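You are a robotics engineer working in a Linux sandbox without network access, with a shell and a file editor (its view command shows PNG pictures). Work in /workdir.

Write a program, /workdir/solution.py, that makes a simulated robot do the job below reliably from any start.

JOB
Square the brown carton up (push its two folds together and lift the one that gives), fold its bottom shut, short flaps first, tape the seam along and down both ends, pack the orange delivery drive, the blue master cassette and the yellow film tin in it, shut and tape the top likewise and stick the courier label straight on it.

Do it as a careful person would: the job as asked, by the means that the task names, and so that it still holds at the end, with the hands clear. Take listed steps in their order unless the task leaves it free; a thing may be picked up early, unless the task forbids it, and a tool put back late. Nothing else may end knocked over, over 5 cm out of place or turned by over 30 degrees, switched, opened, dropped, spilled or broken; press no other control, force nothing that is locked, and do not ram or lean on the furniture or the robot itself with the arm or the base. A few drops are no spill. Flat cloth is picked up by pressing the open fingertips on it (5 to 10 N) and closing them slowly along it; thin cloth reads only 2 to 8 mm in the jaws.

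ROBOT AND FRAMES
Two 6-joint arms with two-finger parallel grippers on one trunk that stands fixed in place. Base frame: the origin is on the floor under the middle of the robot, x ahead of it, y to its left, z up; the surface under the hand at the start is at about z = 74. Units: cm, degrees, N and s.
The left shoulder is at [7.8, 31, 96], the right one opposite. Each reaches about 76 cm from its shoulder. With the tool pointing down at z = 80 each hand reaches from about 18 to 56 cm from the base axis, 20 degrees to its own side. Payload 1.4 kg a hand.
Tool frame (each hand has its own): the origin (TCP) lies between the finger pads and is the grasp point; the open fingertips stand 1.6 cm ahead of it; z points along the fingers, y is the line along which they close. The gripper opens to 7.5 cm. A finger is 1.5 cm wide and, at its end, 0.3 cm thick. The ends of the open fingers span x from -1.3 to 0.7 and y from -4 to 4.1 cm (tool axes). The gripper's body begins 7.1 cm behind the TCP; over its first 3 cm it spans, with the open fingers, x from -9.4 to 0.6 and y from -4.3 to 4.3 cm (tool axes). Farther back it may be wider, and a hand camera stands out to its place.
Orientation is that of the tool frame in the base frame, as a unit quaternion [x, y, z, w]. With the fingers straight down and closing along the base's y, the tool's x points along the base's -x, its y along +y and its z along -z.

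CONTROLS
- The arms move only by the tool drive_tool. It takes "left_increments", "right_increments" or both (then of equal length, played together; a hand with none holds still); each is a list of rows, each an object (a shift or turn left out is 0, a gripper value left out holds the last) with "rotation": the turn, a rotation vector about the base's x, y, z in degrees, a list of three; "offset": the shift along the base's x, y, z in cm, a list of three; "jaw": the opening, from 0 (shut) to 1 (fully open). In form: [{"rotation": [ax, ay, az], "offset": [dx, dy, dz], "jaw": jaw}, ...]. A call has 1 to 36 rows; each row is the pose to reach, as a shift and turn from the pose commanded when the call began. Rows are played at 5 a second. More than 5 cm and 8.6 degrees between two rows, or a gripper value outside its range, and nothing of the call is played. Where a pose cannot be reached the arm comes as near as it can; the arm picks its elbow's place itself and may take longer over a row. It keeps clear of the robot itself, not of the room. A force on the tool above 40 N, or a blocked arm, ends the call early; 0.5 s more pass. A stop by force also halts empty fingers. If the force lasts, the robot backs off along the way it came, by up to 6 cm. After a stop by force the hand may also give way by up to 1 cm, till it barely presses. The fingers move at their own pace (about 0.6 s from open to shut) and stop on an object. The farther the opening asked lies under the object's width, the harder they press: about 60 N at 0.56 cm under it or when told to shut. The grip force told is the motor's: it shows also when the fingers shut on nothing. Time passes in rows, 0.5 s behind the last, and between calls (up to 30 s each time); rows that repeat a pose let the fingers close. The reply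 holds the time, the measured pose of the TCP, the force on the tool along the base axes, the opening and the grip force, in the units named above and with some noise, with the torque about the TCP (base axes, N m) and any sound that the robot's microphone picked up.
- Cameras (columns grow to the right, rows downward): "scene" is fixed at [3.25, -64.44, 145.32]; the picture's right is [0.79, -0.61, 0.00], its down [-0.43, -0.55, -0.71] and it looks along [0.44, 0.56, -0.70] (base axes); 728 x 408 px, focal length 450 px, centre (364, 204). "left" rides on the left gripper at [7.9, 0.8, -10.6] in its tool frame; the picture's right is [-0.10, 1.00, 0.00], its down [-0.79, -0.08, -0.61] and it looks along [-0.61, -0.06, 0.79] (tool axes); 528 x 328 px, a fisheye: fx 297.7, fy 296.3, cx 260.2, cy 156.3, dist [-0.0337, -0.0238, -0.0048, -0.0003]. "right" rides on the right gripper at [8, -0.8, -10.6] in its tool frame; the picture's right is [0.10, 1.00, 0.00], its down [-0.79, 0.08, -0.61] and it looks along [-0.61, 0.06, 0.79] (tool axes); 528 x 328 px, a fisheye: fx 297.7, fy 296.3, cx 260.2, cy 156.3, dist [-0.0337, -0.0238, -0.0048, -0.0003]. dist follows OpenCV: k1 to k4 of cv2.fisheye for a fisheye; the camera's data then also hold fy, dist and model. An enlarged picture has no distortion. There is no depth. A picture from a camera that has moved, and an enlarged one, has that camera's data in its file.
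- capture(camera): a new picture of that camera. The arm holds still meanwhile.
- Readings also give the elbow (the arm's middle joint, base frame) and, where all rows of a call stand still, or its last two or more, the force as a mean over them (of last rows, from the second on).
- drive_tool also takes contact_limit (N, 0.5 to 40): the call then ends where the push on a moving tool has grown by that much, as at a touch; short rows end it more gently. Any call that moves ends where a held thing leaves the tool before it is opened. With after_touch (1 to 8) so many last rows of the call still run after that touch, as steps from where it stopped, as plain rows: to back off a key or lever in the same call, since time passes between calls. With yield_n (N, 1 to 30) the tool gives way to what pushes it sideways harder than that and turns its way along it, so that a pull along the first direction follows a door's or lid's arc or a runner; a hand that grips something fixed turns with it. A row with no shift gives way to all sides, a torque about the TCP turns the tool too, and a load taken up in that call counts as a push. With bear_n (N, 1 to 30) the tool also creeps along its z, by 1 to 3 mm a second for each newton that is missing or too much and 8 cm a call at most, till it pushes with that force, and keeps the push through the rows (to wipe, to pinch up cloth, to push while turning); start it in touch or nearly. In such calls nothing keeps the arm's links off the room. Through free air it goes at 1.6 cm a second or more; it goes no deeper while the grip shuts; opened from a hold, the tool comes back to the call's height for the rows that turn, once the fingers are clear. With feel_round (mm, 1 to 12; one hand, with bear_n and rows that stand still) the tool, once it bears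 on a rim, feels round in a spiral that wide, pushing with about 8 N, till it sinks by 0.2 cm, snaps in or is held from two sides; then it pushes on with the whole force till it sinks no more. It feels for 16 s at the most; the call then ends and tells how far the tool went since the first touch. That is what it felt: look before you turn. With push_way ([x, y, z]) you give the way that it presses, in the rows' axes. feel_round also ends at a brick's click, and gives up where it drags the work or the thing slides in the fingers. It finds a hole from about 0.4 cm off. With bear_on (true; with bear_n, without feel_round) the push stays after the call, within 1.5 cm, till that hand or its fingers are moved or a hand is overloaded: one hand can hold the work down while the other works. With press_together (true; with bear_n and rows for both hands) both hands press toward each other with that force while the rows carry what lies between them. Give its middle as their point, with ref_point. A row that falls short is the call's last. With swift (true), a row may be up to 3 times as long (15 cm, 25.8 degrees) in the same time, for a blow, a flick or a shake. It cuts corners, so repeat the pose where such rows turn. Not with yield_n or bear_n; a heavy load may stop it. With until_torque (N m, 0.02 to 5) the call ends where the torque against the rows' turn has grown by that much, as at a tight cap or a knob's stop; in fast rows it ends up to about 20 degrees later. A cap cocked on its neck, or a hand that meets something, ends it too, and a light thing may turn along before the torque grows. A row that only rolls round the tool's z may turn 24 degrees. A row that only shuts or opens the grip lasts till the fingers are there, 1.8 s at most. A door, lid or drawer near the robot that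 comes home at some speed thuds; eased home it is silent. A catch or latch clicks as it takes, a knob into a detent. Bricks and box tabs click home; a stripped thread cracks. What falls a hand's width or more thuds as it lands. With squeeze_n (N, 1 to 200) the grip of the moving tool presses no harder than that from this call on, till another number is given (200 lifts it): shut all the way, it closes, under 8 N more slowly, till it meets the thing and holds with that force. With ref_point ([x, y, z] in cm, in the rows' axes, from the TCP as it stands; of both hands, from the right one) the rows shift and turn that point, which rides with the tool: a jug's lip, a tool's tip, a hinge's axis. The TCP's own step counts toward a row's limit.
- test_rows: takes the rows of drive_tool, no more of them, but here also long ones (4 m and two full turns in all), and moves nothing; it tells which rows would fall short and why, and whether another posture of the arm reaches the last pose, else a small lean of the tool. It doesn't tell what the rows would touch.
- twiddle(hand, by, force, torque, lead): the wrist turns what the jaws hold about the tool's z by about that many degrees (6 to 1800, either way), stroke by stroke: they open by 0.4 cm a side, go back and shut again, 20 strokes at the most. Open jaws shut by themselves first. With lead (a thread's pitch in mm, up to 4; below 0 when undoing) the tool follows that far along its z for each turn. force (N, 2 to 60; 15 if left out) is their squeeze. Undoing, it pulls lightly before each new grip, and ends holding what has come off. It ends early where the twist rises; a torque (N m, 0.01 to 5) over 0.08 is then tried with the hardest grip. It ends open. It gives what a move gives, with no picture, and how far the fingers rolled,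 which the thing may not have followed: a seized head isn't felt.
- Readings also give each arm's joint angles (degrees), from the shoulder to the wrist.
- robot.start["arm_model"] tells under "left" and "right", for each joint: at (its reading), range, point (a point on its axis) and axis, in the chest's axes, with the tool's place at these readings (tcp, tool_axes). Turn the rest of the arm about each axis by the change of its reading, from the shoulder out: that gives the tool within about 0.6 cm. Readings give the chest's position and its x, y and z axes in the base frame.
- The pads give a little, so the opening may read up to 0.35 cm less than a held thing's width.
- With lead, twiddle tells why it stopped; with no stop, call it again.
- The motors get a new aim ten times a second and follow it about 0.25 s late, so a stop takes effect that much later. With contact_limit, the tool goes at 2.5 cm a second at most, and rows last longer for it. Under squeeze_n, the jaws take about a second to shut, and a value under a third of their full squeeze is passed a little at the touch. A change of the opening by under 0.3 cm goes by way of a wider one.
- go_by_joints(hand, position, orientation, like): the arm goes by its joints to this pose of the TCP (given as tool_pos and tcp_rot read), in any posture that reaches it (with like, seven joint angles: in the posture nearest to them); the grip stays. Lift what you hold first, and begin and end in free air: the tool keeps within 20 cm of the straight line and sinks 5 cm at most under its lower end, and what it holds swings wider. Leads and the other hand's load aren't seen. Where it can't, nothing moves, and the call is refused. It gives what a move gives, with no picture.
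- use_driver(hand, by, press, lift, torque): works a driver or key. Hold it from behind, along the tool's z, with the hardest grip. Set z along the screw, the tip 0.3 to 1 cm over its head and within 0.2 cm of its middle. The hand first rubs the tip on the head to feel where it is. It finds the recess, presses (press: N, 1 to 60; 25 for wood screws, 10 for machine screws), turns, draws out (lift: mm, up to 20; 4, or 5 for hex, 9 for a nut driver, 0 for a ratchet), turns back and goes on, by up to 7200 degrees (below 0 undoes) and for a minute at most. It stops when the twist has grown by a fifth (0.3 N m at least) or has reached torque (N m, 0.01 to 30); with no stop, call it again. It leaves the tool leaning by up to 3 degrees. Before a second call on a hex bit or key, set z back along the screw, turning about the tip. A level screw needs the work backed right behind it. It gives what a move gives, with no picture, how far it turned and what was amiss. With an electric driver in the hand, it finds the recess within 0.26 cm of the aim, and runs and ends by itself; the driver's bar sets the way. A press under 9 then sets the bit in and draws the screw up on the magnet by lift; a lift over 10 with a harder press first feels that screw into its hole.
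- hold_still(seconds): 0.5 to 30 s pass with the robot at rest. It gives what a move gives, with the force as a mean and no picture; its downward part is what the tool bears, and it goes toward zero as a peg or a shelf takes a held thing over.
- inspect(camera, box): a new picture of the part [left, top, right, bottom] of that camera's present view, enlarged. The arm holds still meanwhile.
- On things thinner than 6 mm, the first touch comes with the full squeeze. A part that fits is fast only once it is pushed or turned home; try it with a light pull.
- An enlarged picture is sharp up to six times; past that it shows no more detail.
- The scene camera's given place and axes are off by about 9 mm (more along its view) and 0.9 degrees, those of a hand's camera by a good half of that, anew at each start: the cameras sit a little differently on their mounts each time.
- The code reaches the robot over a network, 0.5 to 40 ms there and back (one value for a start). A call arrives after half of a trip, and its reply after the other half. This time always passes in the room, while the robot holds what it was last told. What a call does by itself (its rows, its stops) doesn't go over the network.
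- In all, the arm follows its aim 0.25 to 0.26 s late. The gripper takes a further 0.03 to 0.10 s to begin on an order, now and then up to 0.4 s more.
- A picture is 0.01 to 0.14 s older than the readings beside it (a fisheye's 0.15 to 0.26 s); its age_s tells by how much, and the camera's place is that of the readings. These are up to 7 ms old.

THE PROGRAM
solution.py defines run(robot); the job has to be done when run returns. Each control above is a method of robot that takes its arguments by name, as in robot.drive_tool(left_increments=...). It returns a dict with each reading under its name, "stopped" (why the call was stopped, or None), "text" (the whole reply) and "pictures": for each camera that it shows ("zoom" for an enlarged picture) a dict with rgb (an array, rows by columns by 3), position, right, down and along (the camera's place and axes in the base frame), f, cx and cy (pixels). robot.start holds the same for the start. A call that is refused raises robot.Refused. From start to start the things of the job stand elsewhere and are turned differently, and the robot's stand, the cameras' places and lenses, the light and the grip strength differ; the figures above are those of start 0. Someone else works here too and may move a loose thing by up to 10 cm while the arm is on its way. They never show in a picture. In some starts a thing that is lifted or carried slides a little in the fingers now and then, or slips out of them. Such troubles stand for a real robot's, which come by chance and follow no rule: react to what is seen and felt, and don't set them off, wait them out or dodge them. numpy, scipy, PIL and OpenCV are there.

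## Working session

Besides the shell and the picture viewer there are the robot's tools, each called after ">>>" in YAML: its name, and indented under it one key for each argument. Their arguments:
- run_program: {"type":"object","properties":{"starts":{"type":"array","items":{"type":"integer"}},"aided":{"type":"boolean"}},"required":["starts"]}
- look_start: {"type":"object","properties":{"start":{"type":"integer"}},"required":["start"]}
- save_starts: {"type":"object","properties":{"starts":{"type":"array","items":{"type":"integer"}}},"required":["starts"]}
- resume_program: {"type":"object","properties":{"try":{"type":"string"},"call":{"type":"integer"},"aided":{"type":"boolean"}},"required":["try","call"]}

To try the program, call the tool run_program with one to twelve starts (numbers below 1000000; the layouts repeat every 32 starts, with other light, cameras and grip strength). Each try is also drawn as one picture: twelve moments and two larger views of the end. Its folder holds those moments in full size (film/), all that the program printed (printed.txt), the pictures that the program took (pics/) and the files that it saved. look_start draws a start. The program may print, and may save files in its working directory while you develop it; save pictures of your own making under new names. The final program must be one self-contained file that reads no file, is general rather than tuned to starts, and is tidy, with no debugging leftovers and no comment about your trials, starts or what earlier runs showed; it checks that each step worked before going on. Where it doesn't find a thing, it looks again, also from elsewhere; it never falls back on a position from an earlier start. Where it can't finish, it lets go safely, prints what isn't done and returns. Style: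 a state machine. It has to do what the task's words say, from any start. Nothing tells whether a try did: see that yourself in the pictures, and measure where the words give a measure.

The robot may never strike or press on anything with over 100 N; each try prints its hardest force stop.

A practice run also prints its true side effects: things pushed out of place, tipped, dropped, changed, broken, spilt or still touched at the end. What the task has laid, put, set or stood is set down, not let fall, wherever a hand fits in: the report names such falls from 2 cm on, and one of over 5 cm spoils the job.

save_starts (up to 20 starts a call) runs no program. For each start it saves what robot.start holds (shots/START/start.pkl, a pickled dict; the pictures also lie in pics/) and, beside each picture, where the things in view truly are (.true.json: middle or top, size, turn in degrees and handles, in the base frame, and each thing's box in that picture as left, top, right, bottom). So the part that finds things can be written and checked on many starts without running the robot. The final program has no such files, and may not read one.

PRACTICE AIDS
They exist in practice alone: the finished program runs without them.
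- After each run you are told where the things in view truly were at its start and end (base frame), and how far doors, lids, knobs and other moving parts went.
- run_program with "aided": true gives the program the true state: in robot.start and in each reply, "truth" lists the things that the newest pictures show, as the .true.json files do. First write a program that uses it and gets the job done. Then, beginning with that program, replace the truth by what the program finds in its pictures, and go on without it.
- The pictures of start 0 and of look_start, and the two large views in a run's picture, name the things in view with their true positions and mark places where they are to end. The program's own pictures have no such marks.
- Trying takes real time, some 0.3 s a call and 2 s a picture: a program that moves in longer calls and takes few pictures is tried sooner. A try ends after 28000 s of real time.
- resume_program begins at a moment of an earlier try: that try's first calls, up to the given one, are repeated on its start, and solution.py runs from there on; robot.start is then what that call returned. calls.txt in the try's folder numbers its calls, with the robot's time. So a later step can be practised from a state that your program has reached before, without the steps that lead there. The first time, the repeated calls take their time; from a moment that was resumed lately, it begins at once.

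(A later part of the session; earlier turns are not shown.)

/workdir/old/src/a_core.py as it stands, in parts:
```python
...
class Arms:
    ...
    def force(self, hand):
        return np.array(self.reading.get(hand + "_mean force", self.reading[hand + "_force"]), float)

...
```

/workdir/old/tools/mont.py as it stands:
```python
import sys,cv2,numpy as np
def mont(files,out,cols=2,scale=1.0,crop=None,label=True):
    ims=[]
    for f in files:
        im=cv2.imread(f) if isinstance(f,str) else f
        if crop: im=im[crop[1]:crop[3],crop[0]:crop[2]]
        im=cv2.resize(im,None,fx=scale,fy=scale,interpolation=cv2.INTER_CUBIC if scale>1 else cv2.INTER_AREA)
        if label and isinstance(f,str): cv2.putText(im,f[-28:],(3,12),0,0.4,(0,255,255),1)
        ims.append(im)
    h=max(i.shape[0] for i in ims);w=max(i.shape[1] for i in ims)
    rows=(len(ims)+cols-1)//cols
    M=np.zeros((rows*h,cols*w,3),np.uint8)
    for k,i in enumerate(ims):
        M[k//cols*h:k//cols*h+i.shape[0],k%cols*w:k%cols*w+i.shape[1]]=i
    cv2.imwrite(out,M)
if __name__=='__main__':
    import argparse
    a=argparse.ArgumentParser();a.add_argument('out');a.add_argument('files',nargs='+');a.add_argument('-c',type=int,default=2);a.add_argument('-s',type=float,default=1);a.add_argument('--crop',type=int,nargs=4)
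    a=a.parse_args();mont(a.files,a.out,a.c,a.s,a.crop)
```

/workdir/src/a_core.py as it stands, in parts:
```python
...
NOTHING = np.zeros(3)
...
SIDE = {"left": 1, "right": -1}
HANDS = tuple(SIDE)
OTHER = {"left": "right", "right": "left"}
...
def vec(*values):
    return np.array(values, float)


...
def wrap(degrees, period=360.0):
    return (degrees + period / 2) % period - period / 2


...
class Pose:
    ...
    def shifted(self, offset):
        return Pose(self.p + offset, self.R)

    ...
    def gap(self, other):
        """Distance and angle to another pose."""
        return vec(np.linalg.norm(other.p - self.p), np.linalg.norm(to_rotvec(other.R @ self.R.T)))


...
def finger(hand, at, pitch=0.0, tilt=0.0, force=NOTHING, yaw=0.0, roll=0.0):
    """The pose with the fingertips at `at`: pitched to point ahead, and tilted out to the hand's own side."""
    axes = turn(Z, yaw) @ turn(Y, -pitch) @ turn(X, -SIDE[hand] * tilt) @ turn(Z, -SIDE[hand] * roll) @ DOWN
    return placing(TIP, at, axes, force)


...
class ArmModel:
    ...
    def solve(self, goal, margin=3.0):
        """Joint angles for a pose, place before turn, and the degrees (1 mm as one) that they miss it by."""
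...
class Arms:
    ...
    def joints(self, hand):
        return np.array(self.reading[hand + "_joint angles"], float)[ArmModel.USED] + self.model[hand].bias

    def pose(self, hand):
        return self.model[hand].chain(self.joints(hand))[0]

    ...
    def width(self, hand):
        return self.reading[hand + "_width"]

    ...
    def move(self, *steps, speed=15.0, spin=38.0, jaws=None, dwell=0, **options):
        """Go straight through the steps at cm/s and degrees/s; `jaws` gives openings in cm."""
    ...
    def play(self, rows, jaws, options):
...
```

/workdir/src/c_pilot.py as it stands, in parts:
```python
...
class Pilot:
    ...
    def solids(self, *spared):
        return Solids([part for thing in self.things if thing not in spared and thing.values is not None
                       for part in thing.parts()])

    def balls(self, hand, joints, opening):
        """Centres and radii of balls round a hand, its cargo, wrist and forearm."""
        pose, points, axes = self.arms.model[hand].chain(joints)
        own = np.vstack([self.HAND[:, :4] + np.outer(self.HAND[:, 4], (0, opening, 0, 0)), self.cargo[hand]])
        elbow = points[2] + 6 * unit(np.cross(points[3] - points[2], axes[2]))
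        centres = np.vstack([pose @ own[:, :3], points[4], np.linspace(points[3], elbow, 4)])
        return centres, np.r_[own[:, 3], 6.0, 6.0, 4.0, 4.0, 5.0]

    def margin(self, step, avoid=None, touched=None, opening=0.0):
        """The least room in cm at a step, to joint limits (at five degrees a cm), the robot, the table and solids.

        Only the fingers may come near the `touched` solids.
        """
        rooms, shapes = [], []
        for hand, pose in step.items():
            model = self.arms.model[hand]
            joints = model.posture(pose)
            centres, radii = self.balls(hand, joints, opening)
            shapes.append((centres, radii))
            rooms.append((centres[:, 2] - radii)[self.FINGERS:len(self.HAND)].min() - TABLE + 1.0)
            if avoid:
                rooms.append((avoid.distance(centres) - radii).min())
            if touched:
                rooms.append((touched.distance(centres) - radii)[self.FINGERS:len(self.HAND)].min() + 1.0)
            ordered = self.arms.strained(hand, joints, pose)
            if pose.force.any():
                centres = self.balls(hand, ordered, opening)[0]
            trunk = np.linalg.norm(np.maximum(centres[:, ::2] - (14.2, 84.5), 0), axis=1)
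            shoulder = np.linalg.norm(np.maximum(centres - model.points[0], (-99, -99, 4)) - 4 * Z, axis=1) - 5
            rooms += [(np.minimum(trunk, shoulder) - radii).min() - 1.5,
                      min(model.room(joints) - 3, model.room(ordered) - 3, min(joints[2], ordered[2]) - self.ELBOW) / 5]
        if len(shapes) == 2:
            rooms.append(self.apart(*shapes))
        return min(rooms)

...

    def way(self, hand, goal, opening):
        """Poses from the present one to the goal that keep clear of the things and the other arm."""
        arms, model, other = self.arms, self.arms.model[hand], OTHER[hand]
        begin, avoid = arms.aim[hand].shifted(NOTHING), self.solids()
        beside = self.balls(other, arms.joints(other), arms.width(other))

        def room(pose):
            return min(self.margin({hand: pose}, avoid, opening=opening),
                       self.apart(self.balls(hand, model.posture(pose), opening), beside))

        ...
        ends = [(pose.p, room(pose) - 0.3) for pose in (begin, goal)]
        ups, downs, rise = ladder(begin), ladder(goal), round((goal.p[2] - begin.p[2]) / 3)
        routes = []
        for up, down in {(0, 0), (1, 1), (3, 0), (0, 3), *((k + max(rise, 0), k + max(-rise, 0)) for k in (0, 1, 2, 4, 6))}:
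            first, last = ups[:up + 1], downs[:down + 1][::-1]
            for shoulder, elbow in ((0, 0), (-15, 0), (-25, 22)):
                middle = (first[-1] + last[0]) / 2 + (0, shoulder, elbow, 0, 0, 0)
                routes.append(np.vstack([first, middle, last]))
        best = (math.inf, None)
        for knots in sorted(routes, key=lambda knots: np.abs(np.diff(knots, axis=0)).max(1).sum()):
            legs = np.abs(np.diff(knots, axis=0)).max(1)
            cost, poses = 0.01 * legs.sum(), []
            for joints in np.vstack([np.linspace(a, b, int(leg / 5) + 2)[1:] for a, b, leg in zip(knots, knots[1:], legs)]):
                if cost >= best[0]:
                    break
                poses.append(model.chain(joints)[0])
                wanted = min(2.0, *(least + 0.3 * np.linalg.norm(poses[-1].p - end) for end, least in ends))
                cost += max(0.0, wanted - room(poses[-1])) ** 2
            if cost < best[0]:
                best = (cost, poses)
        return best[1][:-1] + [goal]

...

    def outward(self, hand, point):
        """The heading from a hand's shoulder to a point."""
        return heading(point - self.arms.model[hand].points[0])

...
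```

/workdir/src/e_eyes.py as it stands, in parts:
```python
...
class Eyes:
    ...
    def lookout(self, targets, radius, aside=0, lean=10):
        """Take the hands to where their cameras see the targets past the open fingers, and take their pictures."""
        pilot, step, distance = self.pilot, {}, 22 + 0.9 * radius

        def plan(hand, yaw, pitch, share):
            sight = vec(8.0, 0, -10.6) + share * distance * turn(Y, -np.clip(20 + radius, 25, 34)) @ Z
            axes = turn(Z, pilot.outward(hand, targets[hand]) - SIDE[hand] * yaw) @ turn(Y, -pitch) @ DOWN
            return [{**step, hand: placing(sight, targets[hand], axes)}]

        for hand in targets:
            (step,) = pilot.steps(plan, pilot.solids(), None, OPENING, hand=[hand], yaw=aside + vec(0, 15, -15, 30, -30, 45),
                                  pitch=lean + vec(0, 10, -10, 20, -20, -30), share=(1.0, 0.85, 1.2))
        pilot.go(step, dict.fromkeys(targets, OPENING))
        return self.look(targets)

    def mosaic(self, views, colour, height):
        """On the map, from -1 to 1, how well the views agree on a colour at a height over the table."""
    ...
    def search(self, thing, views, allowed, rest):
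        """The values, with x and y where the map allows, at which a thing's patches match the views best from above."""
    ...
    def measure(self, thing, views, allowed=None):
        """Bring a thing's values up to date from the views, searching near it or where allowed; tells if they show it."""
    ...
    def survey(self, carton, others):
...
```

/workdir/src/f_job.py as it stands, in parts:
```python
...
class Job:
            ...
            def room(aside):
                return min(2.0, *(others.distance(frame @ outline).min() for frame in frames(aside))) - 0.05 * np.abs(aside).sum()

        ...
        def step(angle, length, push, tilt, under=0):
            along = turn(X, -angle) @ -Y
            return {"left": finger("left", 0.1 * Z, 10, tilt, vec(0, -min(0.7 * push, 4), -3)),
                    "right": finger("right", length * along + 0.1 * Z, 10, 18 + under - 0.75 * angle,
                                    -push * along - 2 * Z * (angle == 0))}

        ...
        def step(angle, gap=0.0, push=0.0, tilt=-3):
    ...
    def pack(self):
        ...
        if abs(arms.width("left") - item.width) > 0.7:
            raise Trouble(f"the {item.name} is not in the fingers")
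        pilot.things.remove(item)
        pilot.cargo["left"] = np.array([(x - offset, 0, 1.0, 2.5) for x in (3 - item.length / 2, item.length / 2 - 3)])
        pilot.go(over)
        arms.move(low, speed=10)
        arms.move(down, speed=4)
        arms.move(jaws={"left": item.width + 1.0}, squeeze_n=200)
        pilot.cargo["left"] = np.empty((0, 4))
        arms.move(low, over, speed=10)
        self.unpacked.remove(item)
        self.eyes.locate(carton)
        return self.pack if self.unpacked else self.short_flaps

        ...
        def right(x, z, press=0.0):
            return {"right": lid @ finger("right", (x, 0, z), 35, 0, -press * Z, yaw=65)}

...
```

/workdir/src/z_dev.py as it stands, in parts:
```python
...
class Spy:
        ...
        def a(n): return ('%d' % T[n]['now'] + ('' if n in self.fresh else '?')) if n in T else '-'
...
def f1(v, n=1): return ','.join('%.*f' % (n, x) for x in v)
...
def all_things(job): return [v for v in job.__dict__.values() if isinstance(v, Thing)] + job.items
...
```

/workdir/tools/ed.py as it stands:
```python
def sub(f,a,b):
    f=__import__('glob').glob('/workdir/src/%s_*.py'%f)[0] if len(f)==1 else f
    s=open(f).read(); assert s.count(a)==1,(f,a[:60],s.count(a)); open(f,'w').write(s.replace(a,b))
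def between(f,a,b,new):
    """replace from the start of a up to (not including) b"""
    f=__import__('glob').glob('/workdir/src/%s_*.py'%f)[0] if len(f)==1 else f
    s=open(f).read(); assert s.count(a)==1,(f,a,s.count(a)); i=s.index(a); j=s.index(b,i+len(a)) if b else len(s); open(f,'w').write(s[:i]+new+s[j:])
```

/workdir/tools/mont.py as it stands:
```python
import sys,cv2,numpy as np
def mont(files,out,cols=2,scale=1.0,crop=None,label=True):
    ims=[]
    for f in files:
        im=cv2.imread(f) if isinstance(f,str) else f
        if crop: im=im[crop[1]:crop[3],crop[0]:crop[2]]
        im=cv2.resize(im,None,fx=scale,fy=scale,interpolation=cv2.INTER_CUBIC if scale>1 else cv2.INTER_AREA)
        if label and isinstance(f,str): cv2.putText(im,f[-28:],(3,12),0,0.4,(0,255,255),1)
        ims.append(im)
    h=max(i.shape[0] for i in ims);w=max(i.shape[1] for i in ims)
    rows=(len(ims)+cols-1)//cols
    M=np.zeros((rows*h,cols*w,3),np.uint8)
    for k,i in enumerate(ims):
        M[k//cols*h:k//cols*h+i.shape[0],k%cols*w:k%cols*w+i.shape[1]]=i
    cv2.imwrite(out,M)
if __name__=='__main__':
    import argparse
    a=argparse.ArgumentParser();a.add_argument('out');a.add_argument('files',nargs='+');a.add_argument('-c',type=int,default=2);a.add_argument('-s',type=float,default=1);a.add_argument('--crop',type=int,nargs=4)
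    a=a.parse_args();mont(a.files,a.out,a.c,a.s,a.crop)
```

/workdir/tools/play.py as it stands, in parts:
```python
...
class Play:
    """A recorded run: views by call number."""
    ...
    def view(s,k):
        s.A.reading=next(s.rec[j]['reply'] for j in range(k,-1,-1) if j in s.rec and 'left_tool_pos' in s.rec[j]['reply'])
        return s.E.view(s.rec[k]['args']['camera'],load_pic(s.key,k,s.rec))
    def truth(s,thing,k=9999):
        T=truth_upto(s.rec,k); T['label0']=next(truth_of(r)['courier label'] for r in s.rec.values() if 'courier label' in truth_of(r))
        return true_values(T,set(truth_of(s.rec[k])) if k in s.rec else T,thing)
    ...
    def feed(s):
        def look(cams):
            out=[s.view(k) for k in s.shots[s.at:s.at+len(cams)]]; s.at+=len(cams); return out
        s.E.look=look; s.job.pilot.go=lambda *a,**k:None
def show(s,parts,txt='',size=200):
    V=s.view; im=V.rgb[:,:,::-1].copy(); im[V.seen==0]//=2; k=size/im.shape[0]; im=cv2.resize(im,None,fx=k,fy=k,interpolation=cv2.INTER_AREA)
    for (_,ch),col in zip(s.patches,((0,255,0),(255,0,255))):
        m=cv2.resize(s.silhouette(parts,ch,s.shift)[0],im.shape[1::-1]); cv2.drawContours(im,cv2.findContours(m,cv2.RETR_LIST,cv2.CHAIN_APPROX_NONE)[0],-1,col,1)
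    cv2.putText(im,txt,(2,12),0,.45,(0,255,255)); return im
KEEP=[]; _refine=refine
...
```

>>> run_program:
  starts: [0,2,8,10,11]
  aided: true

```text
start 0: the program ran to its end; ended at 52 s after 52 calls; force stops 0; side effects: none; picture: runs/052_start0/film.png
truly, at the start (base frame, cm): brown carton middle [39.5, -16.2, 74.2], turned -121.0 degrees; orange delivery drive middle [34.5, 9.1, 75.0], turned -132.0 degrees; brown carton inside top [35.9, -14.0, 80.8], turned -121.0 degrees; blue master cassette middle [55.0, -1.7, 74.8], turned 68.0 degrees; yellow film tin middle [45.7, 2.4, 75.0], turned -41.0 degrees; courier label middle [58.1, 12.9, 81.5], turned -97.0 degrees; brown carton left wall middle [41.3, -13.2, 74.8], turned to 2.0 degrees (shut 90.0, open 0.0); brown carton back wall middle [32.8, -27.3, 75.0], turned to 178.0 degrees (shut 90.0, open 0.0); brown carton front top flap middle [46.5, -20.4, 74.2], turned to 0.0 degrees (shut 90.0, open 0.0); brown carton left top flap middle [48.0, -17.2, 74.8], turned to 0.0 degrees (shut 90.0, open 0.0); brown carton front bottom flap middle [32.6, -12.0, 74.2], turned to 0.0 degrees (shut 90.0, open 0.0); yellow t-shirt middle [47.8, 56.3, 77.2], its own corners (two of the hem, then the upper outer ends) [[45.4, 53.6, 74.1], [46.4, 59.4, 74.1], [44.9, 65.4, 74.1], [52.4, 51.6, 74.1]], the middle of its top edge [49.0, 58.0, 79.8], 20% lying open; brown carton left bottom flap middle [34.7, -9.2, 74.8], turned to 0.0 degrees (shut 90.0, open 0.0); brown carton back top flap middle [39.8, -31.5, 75.0], turned to 0.0 degrees (shut 90.0, open 0.0); brown carton back bottom flap middle [25.9, -23.1, 75.0], turned to 0.0 degrees (shut 90.0, open 0.0); brown carton right wall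 middle [31.0, -30.4, 74.4], turned to 2.0 degrees (shut 90.0, open 0.0)
truly, at the end (base frame, cm): brown carton middle [39.5, -16.2, 74.2], turned -121.0 degrees; orange delivery drive middle [34.5, 9.1, 75.0], turned -132.0 degrees; brown carton inside top [35.9, -14.0, 80.8], turned -121.0 degrees; blue master cassette middle [55.0, -1.7, 74.8], turned 68.0 degrees; yellow film tin middle [45.7, 2.4, 75.0], turned -41.0 degrees; courier label middle [58.1, 12.9, 81.5], turned -97.0 degrees; label feeder middle [61.4, 12.5, 77.7], turned -97.0 degrees; brown carton right wall middle [31.0, -30.4, 74.4], turned to 2.0 degrees (shut 90.0, open 0.0); brown carton left wall middle [41.3, -13.2, 74.8], turned to 2.0 degrees (shut 90.0, open 0.0); brown carton back wall middle [32.8, -27.3, 75.0], turned to 178.0 degrees (shut 90.0, open 0.0); brown carton left bottom flap middle [34.7, -9.2, 74.8], turned to 0.0 degrees (shut 90.0, open 0.0); brown carton right top flap middle [37.7, -34.3, 74.4], turned to -0.0 degrees (shut 90.0, open 0.0); brown carton right bottom flap middle [24.4, -26.4, 74.4], turned to -0.0 degrees (shut 90.0, open 0.0); brown carton back top flap middle [39.8, -31.5, 75.0], turned to 0.0 degrees (shut 90.0, open 0.0); brown carton left top flap middle [48.0, -17.2, 74.8], turned to 0.0 degrees (shut 90.0, open 0.0); brown carton back bottom flap middle [25.9, -23.1, 75.0], turned to 0.0 degrees (shut 90.0, open 0.0)
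truly, parts that move: brown carton left wall turns from 90 (shut) to 0 (open) degrees: 2 at the start, 2 to 2 on the way, 2 at the end; brown carton back wall turns from 90 (shut) to 0 (open) degrees: 178 at the start, 178 to 178 on the way, 178 at the end; brown carton front top flap turns from 90 (shut) to 0 (open) degrees: 0 at the start, 0 to 0 on the way, 0 at the end; brown carton left top flap turns from 90 (shut) to 0 (open) degrees: 0 at the start, 0 to 0 on the way, 0 at the end; brown carton front bottom flap turns from 90 (shut) to 0 (open) degrees: 0 at the start, 0 to 0 on the way, 0 at the end; brown carton left bottom flap turns from 90 (shut) to 0 (open) degrees: 0 at the start, 0 to 0 on the way, 0 at the end; brown carton back top flap turns from 90 (shut) to 0 (open) degrees: 0 at the start, 0 to 0 on the way, 0 at the end; brown carton back bottom flap turns from 90 (shut) to 0 (open) degrees: 0 at the start, 0 to 0 on the way, 0 at the end

start 2: the program ran to its end; ended at 59 s after 52 calls; force stops 0; side effects: none; picture: runs/052_start2/film.png
truly, at the start (base frame, cm): brown carton middle [39.4, -21.0, 74.2], turned -83.0 degrees; orange delivery drive middle [31.7, -2.7, 75.0], turned -84.0 degrees; brown carton inside top [35.2, -21.5, 80.8], turned -83.0 degrees; blue master cassette middle [40.3, -2.5, 74.8], turned -101.0 degrees; yellow film tin middle [49.2, -4.3, 75.0], turned 149.0 degrees; courier label middle [57.5, 8.2, 81.5], turned -79.0 degrees; brown carton left bottom flap middle [31.3, -18.4, 74.8], turned to 0.0 degrees (shut 90.0, open 0.0); brown carton front bottom flap middle [31.3, -22.0, 74.2], turned to 0.0 degrees (shut 90.0, open 0.0); brown carton left wall middle [39.0, -17.5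, 74.8], turned to 2.0 degrees (shut 90.0, open 0.0); brown carton back bottom flap middle [32.8, -34.9, 75.0], turned to 0.0 degrees (shut 90.0, open 0.0); brown carton left top flap middle [46.7, -16.6, 74.8], turned to 0.0 degrees (shut 90.0, open 0.0); brown carton back wall middle [40.9, -33.9, 75.0], turned to 178.0 degrees (shut 90.0, open 0.0); brown carton front top flap middle [47.5, -20.1, 74.2], turned to 0.0 degrees (shut 90.0, open 0.0); yellow t-shirt middle [47.8, 46.3, 77.2], its own corners (two of the hem, then the upper outer ends) [[45.4, 43.6, 74.1], [46.4, 49.4, 74.1], [44.9, 55.4, 74.1], [52.4, 41.6, 74.1]], the middle of its top edge [49.0, 48.0, 79.8], 20% lying open; brown carton back top flap middle [49.0, -33.0, 75.0], turned to 0.0 degrees (shut 90.0, open 0.0); carton leaflet middle [71.7, -25.0, 87.3], turned -88.0 degrees
truly, at the end (base frame, cm): brown carton middle [39.4, -21.0, 74.2], turned -83.0 degrees; orange delivery drive middle [31.7, -2.7, 75.0], turned -84.0 degrees; brown carton inside top [35.2, -21.5, 80.8], turned -83.0 degrees; blue master cassette middle [40.3, -2.5, 74.8], turned -101.0 degrees; yellow film tin middle [49.2, -4.3, 75.0], turned 149.0 degrees; courier label middle [57.5, 8.2, 81.5], turned -79.0 degrees; brown carton left wall middle [39.0, -17.5, 74.8], turned to 2.0 degrees (shut 90.0, open 0.0); brown carton back bottom flap middle [32.8, -34.9, 75.0], turned to 0.0 degrees (shut 90.0, open 0.0); brown carton left bottom flap middle [31.3, -18.4, 74.8], turned to 0.0 degrees (shut 90.0, open 0.0); brown carton left top flap middle [46.7, -16.6, 74.8], turned to 0.0 degrees (shut 90.0, open 0.0); red tape gun middle [42.5, -56.6, 76.9], turned 2.0 degrees; brown carton back wall middle [40.9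, -33.9, 75.0], turned to 178.0 degrees (shut 90.0, open 0.0); brown carton front bottom flap middle [31.3, -22.0, 74.2], turned to 0.0 degrees (shut 90.0, open 0.0); brown carton front top flap middle [47.5, -20.1, 74.2], turned to 0.0 degrees (shut 90.0, open 0.0); label feeder middle [60.8, 8.8, 77.7], turned -79.0 degrees; brown carton back top flap middle [49.0, -33.0, 75.0], turned to 0.0 degrees (shut 90.0, open 0.0)
truly, parts that move: brown carton left bottom flap turns from 90 (shut) to 0 (open) degrees: 0 at the start, 0 to 0 on the way, 0 at the end; brown carton front bottom flap turns from 90 (shut) to 0 (open) degrees: 0 at the start, 0 to 0 on the way, 0 at the end; brown carton left wall turns from 90 (shut) to 0 (open) degrees: 2 at the start, 2 to 2 on the way, 2 at the end; brown carton back bottom flap turns from 90 (shut) to 0 (open) degrees: 0 at the start, 0 to 0 on the way, 0 at the end; brown carton left top flap turns from 90 (shut) to 0 (open) degrees: 0 at the start, 0 to 0 on the way, 0 at the end; brown carton back wall turns from 90 (shut) to 0 (open) degrees: 178 at the start, 178 to 178 on the way, 178 at the end; brown carton front top flap turns from 90 (shut) to 0 (open) degrees: 0 at the start, 0 to 0 on the way, 0 at the end; brown carton back top flap turns from 90 (shut) to 0 (open) degrees: 0 at the start, 0 to 0 on the way, 0 at the end

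start 8: the program ran to its end; ended at 59 s after 52 calls; force stops 0; side effects: none; picture: runs/052_start8/film.png
truly, at the start (base frame, cm): brown carton middle [50.8, -12.1, 74.2], turned -113.0 degrees; orange delivery drive middle [47.9, 9.6, 75.0], turned -103.0 degrees; brown carton inside top [46.9, -10.5, 80.8], turned -113.0 degrees; blue master cassette middle [60.4, 19.3, 74.8], turned 157.0 degrees; yellow film tin middle [70.9, -5.2, 75.0], turned -121.0 degrees; courier label middle [76.5, 15.0, 81.5], turned -113.0 degrees; brown carton back bottom flap middle [38.2, -21.0, 75.0], turned to 0.0 degrees (shut 90.0, open 0.0); brown carton front bottom flap middle [43.3, -9.0, 74.2], turned to 0.0 degrees (shut 90.0, open 0.0); brown carton right bottom flap middle [37.2, -24.3, 74.4], turned to -0.0 degrees (shut 90.0, open 0.0); brown carton left bottom flap middle [45.0, -5.9, 74.8], turned to 0.0 degrees (shut 90.0, open 0.0); brown carton back wall middle [45.7, -24.1, 75.0], turned to 178.0 degrees (shut 90.0, open 0.0); brown carton left wall middle [52.1, -8.9, 74.8], turned to 2.0 degrees (shut 90.0, open 0.0); brown carton back top flap middle [53.2, -27.3, 75.0], turned to 0.0 degrees (shut 90.0, open 0.0); brown carton front top flap middle [58.3, -15.3, 74.2], turned to 0.0 degrees (shut 90.0, open 0.0); brown carton left top flap middle [59.3, -11.9, 74.8], turned to 0.0 degrees (shut 90.0, open 0.0); yellow t-shirt middle [62.8, 56.3, 77.2], its own corners (two of the hem, then the upper outer ends) [[60.4, 53.6, 74.1], [61.4, 59.4, 74.1], [59.9, 65.4, 74.1], [67.4, 51.6, 74.1]], the middle of its top edge [64.0, 58.0, 79.8], 20% lying open
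truly, at the end (base frame, cm): brown carton middle [50.8, -12.1, 74.2], turned -113.0 degrees; orange delivery drive middle [47.9, 9.6, 75.0], turned -103.0 degrees; brown carton inside top [46.9, -10.5, 80.8], turned -113.0 degrees; blue master cassette middle [60.4, 19.3, 74.8], turned 157.0 degrees; yellow film tin middle [70.9, -5.2, 75.0], turned -121.0 degrees; courier label middle [76.5, 15.0, 81.5], turned -113.0 degrees; brown carton right top flap middle [51.5, -30.4, 74.4], turned to -0.0 degrees (shut 90.0, open 0.0); brown carton right wall middle [44.4, -27.4, 74.4], turned to 2.0 degrees (shut 90.0, open 0.0); red tape gun middle [59.1, -45.0, 76.9], turned -1.0 degrees; brown carton back top flap middle [53.2, -27.3, 75.0], turned to 0.0 degrees (shut 90.0, open 0.0); brown carton back wall middle [45.7, -24.1, 75.0], turned to 178.0 degrees (shut 90.0, open 0.0); brown carton right bottom flap middle [37.2, -24.3, 74.4], turned to -0.0 degrees (shut 90.0, open 0.0); brown carton back bottom flap middle [38.2, -21.0, 75.0], turned to 0.0 degrees (shut 90.0, open 0.0); label feeder middle [79.5, 13.6, 77.7], turned -113.0 degrees; brown carton left bottom flap middle [45.0, -5.9, 74.8], turned to 0.0 degrees (shut 90.0, open 0.0); brown carton left wall middle [52.1, -8.9, 74.8], turned to 2.0 degrees (shut 90.0, open 0.0)
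truly, parts that move: brown carton back bottom flap turns from 90 (shut) to 0 (open) degrees: 0 at the start, 0 to 0 on the way, 0 at the end; brown carton front bottom flap turns from 90 (shut) to 0 (open) degrees: 0 at the start, 0 to 0 on the way, 0 at the end; brown carton right bottom flap turns from 90 (shut) to 0 (open) degrees: -0 at the start, -0 to -0 on the way, -0 at the end; brown carton left bottom flap turns from 90 (shut) to 0 (open) degrees: 0 at the start, 0 to 0 on the way, 0 at the end; brown carton back wall turns from 90 (shut) to 0 (open) degrees: 178 at the start, 178 to 178 on the way, 178 at the end; brown carton left wall turns from 90 (shut) to 0 (open) degrees: 2 at the start, 2 to 2 on the way, 2 at the end; brown carton back top flap turns from 90 (shut) to 0 (open) degrees: 0 at the start, 0 to 0 on the way, 0 at the end; brown carton front top flap turns from 90 (shut) to 0 (open) degrees: 0 at the start, 0 to 0 on the way, 0 at the end

start 10: the program ran to its end; ended at 20 s after 19 calls; force stops 0; side effects: none; picture: runs/052_start10/film.png
truly, at the start (base frame, cm): brown carton middle [42.6, -16.1, 74.2], turned -70.0 degrees; orange delivery drive middle [39.6, 14.1, 75.0], turned -82.0 degrees; brown carton inside top [38.6, -17.5, 80.8], turned -70.0 degrees; blue master cassette middle [52.8, 25.6, 74.8], turned -83.0 degrees; yellow film tin middle [35.1, 1.7, 75.0], turned 42.0 degrees; courier label middle [56.1, 7.6, 81.5], turned -92.0 degrees; brown carton left bottom flap middle [34.1, -15.4, 74.8], turned to 0.0 degrees (shut 90.0, open 0.0); brown carton front bottom flap middle [34.9, -18.8, 74.2], turned to 0.0 degrees (shut 90.0, open 0.0); brown carton left wall middle [41.4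, -12.8, 74.8], turned to 2.0 degrees (shut 90.0, open 0.0); brown carton back bottom flap middle [39.3, -31.0, 75.0], turned to 0.0 degrees (shut 90.0, open 0.0); brown carton back wall middle [46.9, -28.3, 75.0], turned to 178.0 degrees (shut 90.0, open 0.0); brown carton left top flap middle [48.7, -10.2, 74.8], turned to 0.0 degrees (shut 90.0, open 0.0); brown carton front top flap middle [50.2, -13.3, 74.2], turned to 0.0 degrees (shut 90.0, open 0.0); brown carton back top flap middle [54.6, -25.6, 75.0], turned to 0.0 degrees (shut 90.0, open 0.0); red tape gun middle [45.9, -45.0, 76.9], turned 0.0 degrees; yellow t-shirt middle [52.8, 56.3, 77.2], its own corners (two of the hem, then the upper outer ends) [[50.4, 53.6, 74.1], [51.4, 59.4, 74.1], [49.9, 65.4, 74.1], [57.4, 51.6, 74.1]], the middle of its top edge [54.0, 58.0, 79.8], 20% lying open
truly, at the end (base frame, cm): brown carton middle [42.6, -16.1, 74.2], turned -70.0 degrees; orange delivery drive middle [39.6, 14.1, 75.0], turned -82.0 degrees; brown carton inside top [38.6, -17.5, 80.8], turned -70.0 degrees; blue master cassette middle [52.8, 25.6, 74.8], turned -83.0 degrees; yellow film tin middle [35.1, 1.7, 75.0], turned 42.0 degrees; courier label middle [56.1, 7.6, 81.5], turned -92.0 degrees; brown carton left top flap middle [48.7, -10.2, 74.8], turned to 0.0 degrees (shut 90.0, open 0.0); brown carton front top flap middle [50.2, -13.3, 74.2], turned to 0.0 degrees (shut 90.0, open 0.0); brown carton left wall middle [41.4, -12.8, 74.8], turned to 2.0 degrees (shut 90.0, open 0.0); brown carton back top flap middle [54.6, -25.6, 75.0], turned to 0.0 degrees (shut 90.0, open 0.0); brown carton back wall middle [46.9, -28.3, 75.0], turned to 178.0 degrees (shut 90.0, open 0.0); brown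 carton left bottom flap middle [34.1, -15.4, 74.8], turned to 0.0 degrees (shut 90.0, open 0.0); brown carton front bottom flap middle [34.9, -18.8, 74.2], turned to 0.0 degrees (shut 90.0, open 0.0); brown carton back bottom flap middle [39.3, -31.0, 75.0], turned to 0.0 degrees (shut 90.0, open 0.0); red tape gun middle [45.9, -45.0, 76.9], turned 0.0 degrees; label feeder middle [59.4, 7.5, 77.7], turned -92.0 degrees
truly, parts that move: brown carton left bottom flap turns from 90 (shut) to 0 (open) degrees: 0 at the start, 0 to 0 on the way, 0 at the end; brown carton front bottom flap turns from 90 (shut) to 0 (open) degrees: 0 at the start, 0 to 0 on the way, 0 at the end; brown carton left wall turns from 90 (shut) to 0 (open) degrees: 2 at the start, 2 to 2 on the way, 2 at the end; brown carton back bottom flap turns from 90 (shut) to 0 (open) degrees: 0 at the start, 0 to 0 on the way, 0 at the end; brown carton back wall turns from 90 (shut) to 0 (open) degrees: 178 at the start, 178 to 178 on the way, 178 at the end; brown carton left top flap turns from 90 (shut) to 0 (open) degrees: 0 at the start, 0 to 0 on the way, 0 at the end; brown carton front top flap turns from 90 (shut) to 0 (open) degrees: 0 at the start, 0 to 0 on the way, 0 at the end; brown carton back top flap turns from 90 (shut) to 0 (open) degrees: 0 at the start, 0 to 0 on the way, 0 at the end

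start 11: the program ran to its end; ended at 56 s after 52 calls; force stops 0; side effects: none; picture: runs/052_start11/film.png
truly, at the start (base frame, cm): brown carton middle [41.5, -15.3, 74.2], turned -105.0 degrees; orange delivery drive middle [35.2, 14.0, 75.0], turned -151.0 degrees; brown carton inside top [37.5, -14.3, 80.8], turned -105.0 degrees; blue master cassette middle [47.7, 6.1, 74.8], turned -114.0 degrees; yellow film tin middle [41.0, 24.3, 75.0], turned -63.0 degrees; courier label middle [62.8, 13.0, 81.5], turned -50.0 degrees; brown carton back bottom flap middle [30.4, -25.8, 75.0], turned to 0.0 degrees (shut 90.0, open 0.0); brown carton front bottom flap middle [33.7, -13.3, 74.2], turned to 0.0 degrees (shut 90.0, open 0.0); brown carton back wall middle [38.3, -27.9, 75.0], turned to 178.0 degrees (shut 90.0, open 0.0); brown carton left bottom flap middle [34.9, -10.0, 74.8], turned to 0.0 degrees (shut 90.0, open 0.0); brown carton left wall middle [42.4, -11.9, 74.8], turned to 2.0 degrees (shut 90.0, open 0.0); brown carton right bottom flap middle [29.9, -29.3, 74.4], turned to -0.0 degrees (shut 90.0, open 0.0); brown carton right wall middle [37.4, -31.3, 74.4], turned to 2.0 degrees (shut 90.0, open 0.0); brown carton back top flap middle [46.1, -29.9, 75.0], turned to 0.0 degrees (shut 90.0, open 0.0); brown carton front top flap middle [49.4, -17.4, 74.2], turned to 0.0 degrees (shut 90.0, open 0.0); brown carton left top flap middle [49.9, -13.9, 74.8], turned to 0.0 degrees (shut 90.0, open 0.0)
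truly, at the end (base frame, cm): brown carton middle [41.5, -15.3, 74.2], turned -105.0 degrees; orange delivery drive middle [35.2, 14.0, 75.0], turned -151.0 degrees; brown carton inside top [37.5, -14.3, 80.8], turned -105.0 degrees; blue master cassette middle [47.7, 6.1, 74.8], turned -114.0 degrees; yellow film tin middle [41.0, 24.3, 75.0], turned -63.0 degrees; courier label middle [62.8, 13.0, 81.5], turned -50.0 degrees; brown carton right wall middle [37.4, -31.3, 74.4], turned to 2.0 degrees (shut 90.0, open 0.0); brown carton back wall middle [38.3, -27.9, 75.0], turned to 178.0 degrees (shut 90.0, open 0.0); brown carton right bottom flap middle [29.9, -29.3, 74.4], turned to -0.0 degrees (shut 90.0, open 0.0); brown carton right top flap middle [44.9, -33.2, 74.4], turned to -0.0 degrees (shut 90.0, open 0.0); brown carton left wall middle [42.4, -11.9, 74.8], turned to 2.0 degrees (shut 90.0, open 0.0); brown carton back bottom flap middle [30.4, -25.8, 75.0], turned to 0.0 degrees (shut 90.0, open 0.0); brown carton back top flap middle [46.1, -29.9, 75.0], turned to 0.0 degrees (shut 90.0, open 0.0); brown carton left bottom flap middle [34.9, -10.0, 74.8], turned to 0.0 degrees (shut 90.0, open 0.0); label feeder middle [65.3, 15.1, 77.7], turned -50.0 degrees; red tape gun middle [50.0, -42.5, 76.9], turned 7.0 degrees
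truly, parts that move: brown carton back bottom flap turns from 90 (shut) to 0 (open) degrees: 0 at the start, 0 to 0 on the way, 0 at the end; brown carton front bottom flap turns from 90 (shut) to 0 (open) degrees: 0 at the start, 0 to 0 on the way, 0 at the end; brown carton back wall turns from 90 (shut) to 0 (open) degrees: 178 at the start, 178 to 178 on the way, 178 at the end; brown carton left bottom flap turns from 90 (shut) to 0 (open) degrees: 0 at the start, 0 to 0 on the way, 0 at the end; brown carton left wall turns from 90 (shut) to 0 (open) degrees: 2 at the start, 2 to 2 on the way, 2 at the end; brown carton right bottom flap turns from 90 (shut) to 0 (open) degrees: -0 at the start, -0 to -0 on the way, -0 at the end; brown carton right wall turns from 90 (shut) to 0 (open) degrees: 2 at the start, 2 to 2 on the way, 2 at the end; brown carton back top flap turns from 90 (shut) to 0 (open) degrees: 0 at the start, 0 to 0 on the way, 0 at the end
```

```bash
cd /workdir && for d in runs/052*; do cat $d/log.txt; done; python3 tools/mont.py tmp/a.png runs/052_start11/my/*.png -c 5 -s 0.55
```

```text
cpu7 share 0.85 [-0.07 -0.88 -0.74  0.  ] [ 1.21  0.02  0.72 -1.85  0.58  2.89] [-1.07  0.3   0.07  1.39  1.98  0.47]
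  ROOM -3.7 .lookout.plan {'hand': 'left', 'yaw': 45.0, 'pitch': -10.0, 'share': 1.0}
  ROOM -3.7 .lookout.plan {'hand': 'right', 'yaw': 45.0, 'pitch': -10.0, 'share': 1.0}
  #19 right hand out of reach, approached as far as the arm can: row 6 (row 6: the arm would meet the other arm; short by 1.3 cm and 5.0 degrees)
! Trouble('a pose was out of reach') ['survey:965', 'lookout:852', 'go:555', 'move:250', 'play:266']
cpu8 share 0.86 [-0.46  0.76  0.58  0.  ] [-1.69  1.1   0.14  5.18  1.52 -0.82] [ 0.09 -0.5   0.52  0.1  -1.06  3.26]
  ROOM -3.7 .lookout.plan {'hand': 'left', 'yaw': 45.0, 'pitch': -10.0, 'share': 1.0}
  ROOM -3.7 .lookout.plan {'hand': 'right', 'yaw': 45.0, 'pitch': -10.0, 'share': 1.0}
cpu8 share 0.90 [0.46 0.36 0.35 0.  ] [-1.26  1.09 -0.6   2.17  1.49 -3.  ] [ 0.24 -0.39  0.4  -1.09 -0.11  0.75]
  ROOM -0.8 .lookout.plan {'hand': 'left', 'yaw': 15.0, 'pitch': 10.0, 'share': 1.0}
  ROOM -0.8 .lookout.plan {'hand': 'right', 'yaw': 45.0, 'pitch': -10.0, 'share': 1.0}
  ROOM -0.8 .lookout.plan {'hand': 'right', 'yaw': 0.0, 'pitch': -5.0, 'share': 1.0}
cpu7 share 0.80 [-0.01 -0.23  0.07  0.  ] [-0.36  0.42  0.42  0.88 -0.2  -1.55] [-0.52 -0.35  0.56  0.32 -0.65 -3.62]
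  ROOM -3.7 .lookout.plan {'hand': 'left', 'yaw': 0.0, 'pitch': 10.0, 'share': 1.0}
```

View /workdir/tmp/a.png

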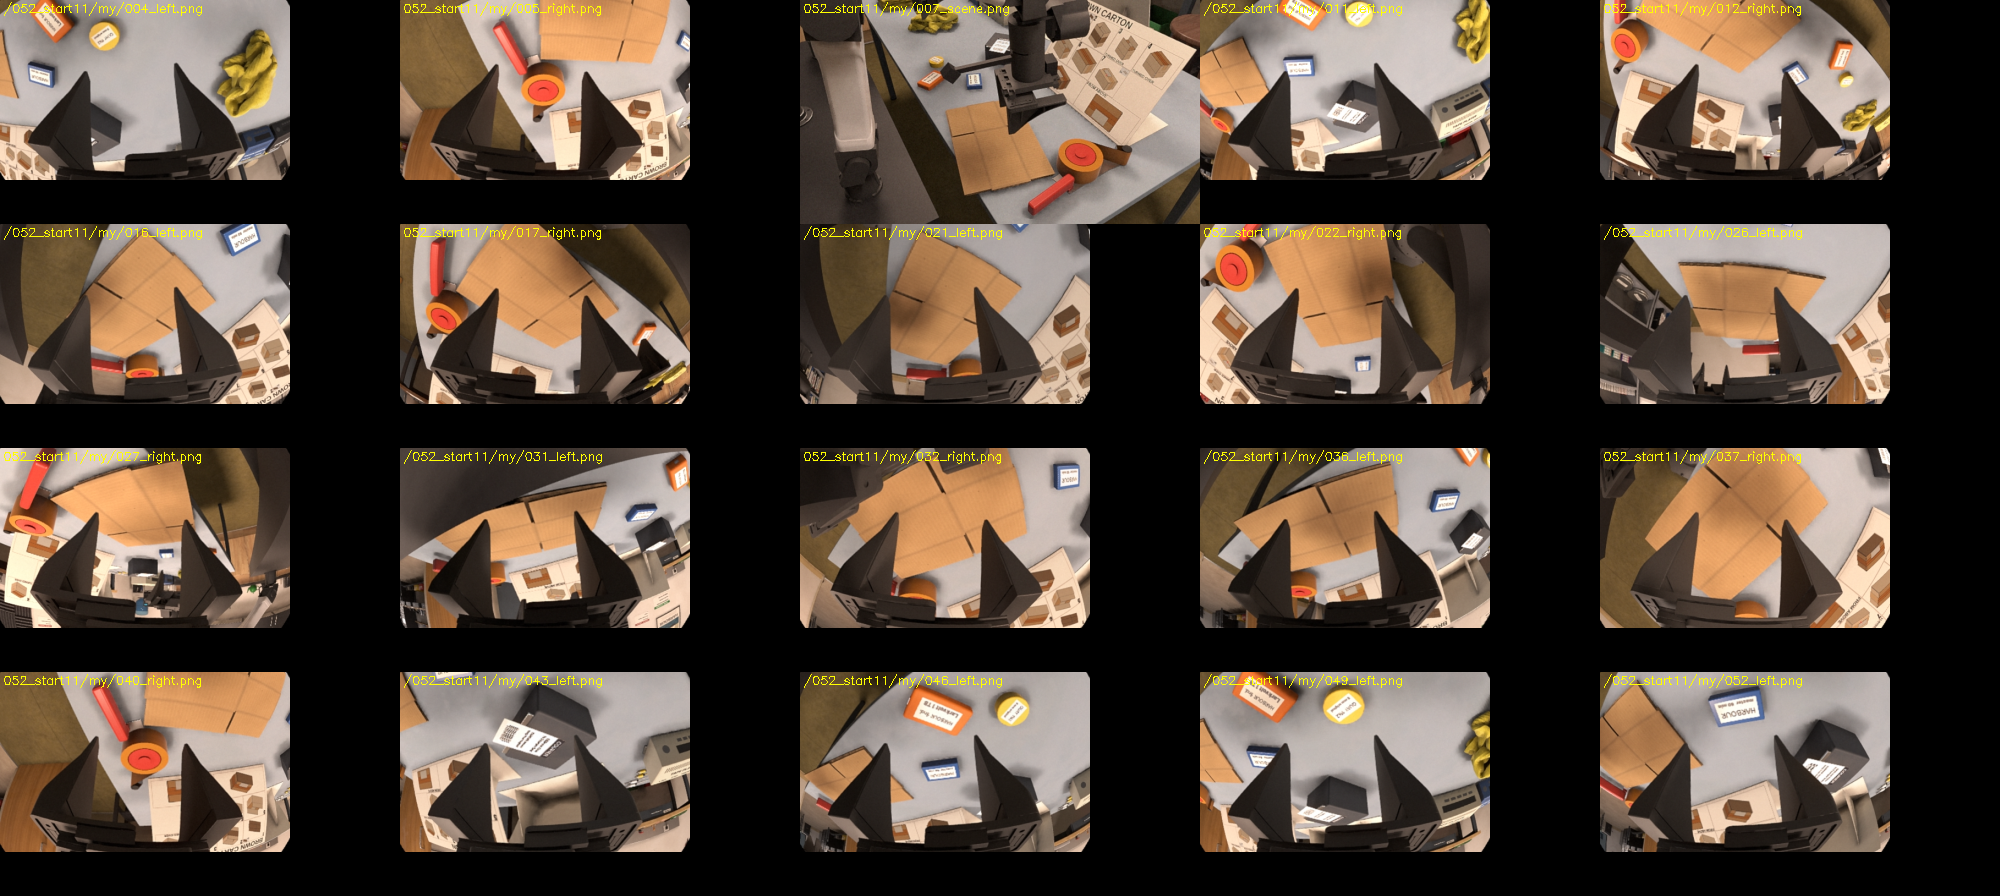

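```bash
cd /workdir && cat > tmp/e.py <<'E'
exec(open('/workdir/tools/ed.py').read())
sub('c','''            shapes.append((centres, radii))
''','''            shapes.append((centres, radii))
            short = np.linalg.norm(centres[:2].mean(0) - pose @ self.HAND[:2, :3].mean(0))
''')
sub('c','min(joints[2], ordered[2]) - self.ELBOW) / 5]','min(joints[2], ordered[2]) - self.ELBOW) / 5 - short]')
between('c','    def way(self','        def room(pose)','''    def way(self, hand, places, goal, opening):
        """Poses from a hand's place to the goal that keep clear of the things and the other arm; and the room lacking."""
        arms, model, other = self.arms, self.arms.model[hand], OTHER[hand]
        begin, avoid = places[hand].shifted(NOTHING), self.solids()
        beside = self.balls(other, arms.model[other].solve(places[other])[0], arms.width(other))

''')
sub('c','''        best = (math.inf, None)
        for knots''','''        best = (math.inf, None, None)
        for knots''')
between('c','''                best = (cost, poses)''','    def outward','''                best = (cost, poses[:-1] + [goal], cost - 0.01 * legs.sum())
        return best[1:]

    def go(self, step, jaws=None, speed=22.0):
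        """Take the hands to a step through free air, one after the other; an idle hand makes way if it has to."""
        arms, jaws = self.arms, jaws or {}
        orders = [list(order) for order in itertools.permutations(step.items())]
        orders += [[(other, self.parked(other)), *order] for order in orders for other in [OTHER[order[0][0]]]
                   if not arms.aim[other].force.any() and arms.reading[other + "_grip_force"] * arms.width(other) < 5]
        best = (math.inf, None)
        for order in orders:
            places, legs, lack = dict(arms.aim), [], 0.0
            for hand, goal in order:
                if hand in jaws or (places[hand].gap(goal) > (0.1, 0.5)).any():
                    poses, lacking = self.way(hand, places, goal, max(arms.width(hand), jaws.get(hand, 0)))
                    places[hand], lack = goal, lack + lacking
                    legs.append((hand, poses))
            best = min(best, (lack, legs), key=lambda option: option[0])
            if lack < 0.5:
                break
        for hand, poses in best[1]:
            arms.move(*({hand: pose} for pose in poses), speed=speed, spin=41, jaws={hand: jaws[hand]} if hand in jaws else {})

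    @staticmethod
    def parked(hand):
        return finger(hand, (34, 36 * SIDE[hand], 95), 15)

    def park(self, *hands):
        self.go({hand: self.parked(hand) for hand in hands or HANDS})

''')
sub('c','''if not arms.aim[other].force.any() and arms.reading[other + "_grip_force"] * arms.width(other) < 5]''','''if not arms.aim[other].force.any() and not len(self.cargo[other])]''')
sub('e','''yaw=aside + vec(0, 15, -15, 30, -30, 45),
                                  pitch=lean + vec(0, 10, -10, 20, -20, -30), share=(1.0, 0.85, 1.2))''','''share=(1.0, 0.85, 1.2, 1.45),
                                  yaw=sorted(range(-60, 61, 15), key=lambda yaw: abs(yaw - aside)),
                                  pitch=sorted(range(-20, 41, 10), key=lambda pitch: abs(pitch - lean)))''')
sub('f','''        pilot.cargo["left"] = np.empty((0, 4))
        pilot.go(right(4, 4), {"right": 0})
''','''        pilot.cargo["left"] = np.zeros((1, 4))
        pilot.go(right(4, 4), {"right": 0})
        pilot.cargo["left"] = np.empty((0, 4))
''')
E
python3 tmp/e.py; cat > tmp/t.py <<'E'
exec(open('/workdir/tools/play.py').read())
ims=[];maps=[]
for st in (0,2,8,11):
    P=Play(52,st); P.feed(); E=P.E; V=E.survey(P.job.carton,[]); out=[]; fr=json.load(open('tools/layouts.json'))[str(st)]['table'][0]
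    allowed=(E.MAP[...,0]>fr)&(E.MAP[...,0]<fr+48)&(E.MAP[...,1]<40)
    for t,k in zip(all_things(P.job)[1:],P.shots[P.at:]):
        g=E.search(t,V,allowed,[]); tr=P.truth(t); t.values=g; v=P.view(k); t0=time.time(); ok=E.measure(t,[v]); K=max(KEEP[-2:],key=lambda k:k[2]*(len(k[1])==len(t.own_parts) and k[0][0].view.pose.p[0]==v.pose.p[0]))
        e=lambda a:f1([*(a-tr)[:2],wrap((a-tr)[2],180 if t in P.job.items else 360)*(t.name!='film tin')])
        out.append('%s %s > %s %.2f %.0fs'%(t.name.split()[1][:4],e(g),e(t.values),K[2],time.time()-t0))
        if st in(2,8): ims.append(show(K[0][0],K[1],'',240))
    print(st,' | '.join(out))
    m=E.mosaic(V,'pale',0); maps.append(cv2.resize(cv2.cvtColor((m*127+128).astype(np.uint8)[::-1,::-1],8),(300,174)))
mont(ims,'tmp/a.png',cols=5); a=cv2.imread('tmp/a.png'); cv2.imwrite('tmp/a.png',np.vstack([a,np.hstack(maps)]))
E
python3 tmp/t.py
```

```text
0 gun 0.4,-1.0,0.0 > 0.1,-1.4,0.5 0.62 1s | feed 0.4,-0.4,-5.0 > 0.4,-1.0,-1.2 0.57 1s | driv 0.5,-0.6,0.0 > 0.1,-0.6,-0.6 0.79 0s | tin 0.3,-0.9,0.0 > 0.3,-0.9,0.0 0.39 1s | cass 0.0,-1.3,-2.0 > 0.4,-1.1,-0.7 0.98 0s
2 gun 1.1,0.6,-2.0 > 1.1,0.0,0.9 0.61 1s | feed 0.5,0.8,1.0 > 0.0,1.4,-0.5 0.60 1s | driv 0.3,0.7,-6.0 > 0.2,0.3,0.1 0.97 0s | tin 0.3,0.8,0.0 > 0.5,1.0,0.0 0.56 0s | cass 0.2,0.5,-1.0 > 0.1,0.6,0.5 0.59 0s
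8 gun 1.0,-0.8,-5.0 > 0.0,-0.6,0.4 0.74 1s | feed 2.5,-13.0,119.0 > 2.5,-13.0,119.0 0.24 1s | driv -0.4,0.4,1.0 > -0.4,0.4,1.0 0.43 1s | tin -0.4,-0.3,-0.0 > -0.4,-0.3,-0.0 0.29 1s | cass -0.4,0.2,-1.0 > -0.1,0.4,1.2 0.79 0s
11 gun 0.2,1.2,-1.0 > 0.0,1.0,2.5 0.78 0s | feed -1.8,1.0,170.0 > -1.6,1.9,0.5 0.58 1s | driv -1.7,1.5,19.0 > -1.6,1.0,0.1 0.78 0s | tin -2.0,1.7,0.0 > -2.0,1.7,0.0 0.43 0s | cass -0.7,0.9,0.0 > -1.1,1.3,1.6 0.80 0s
```

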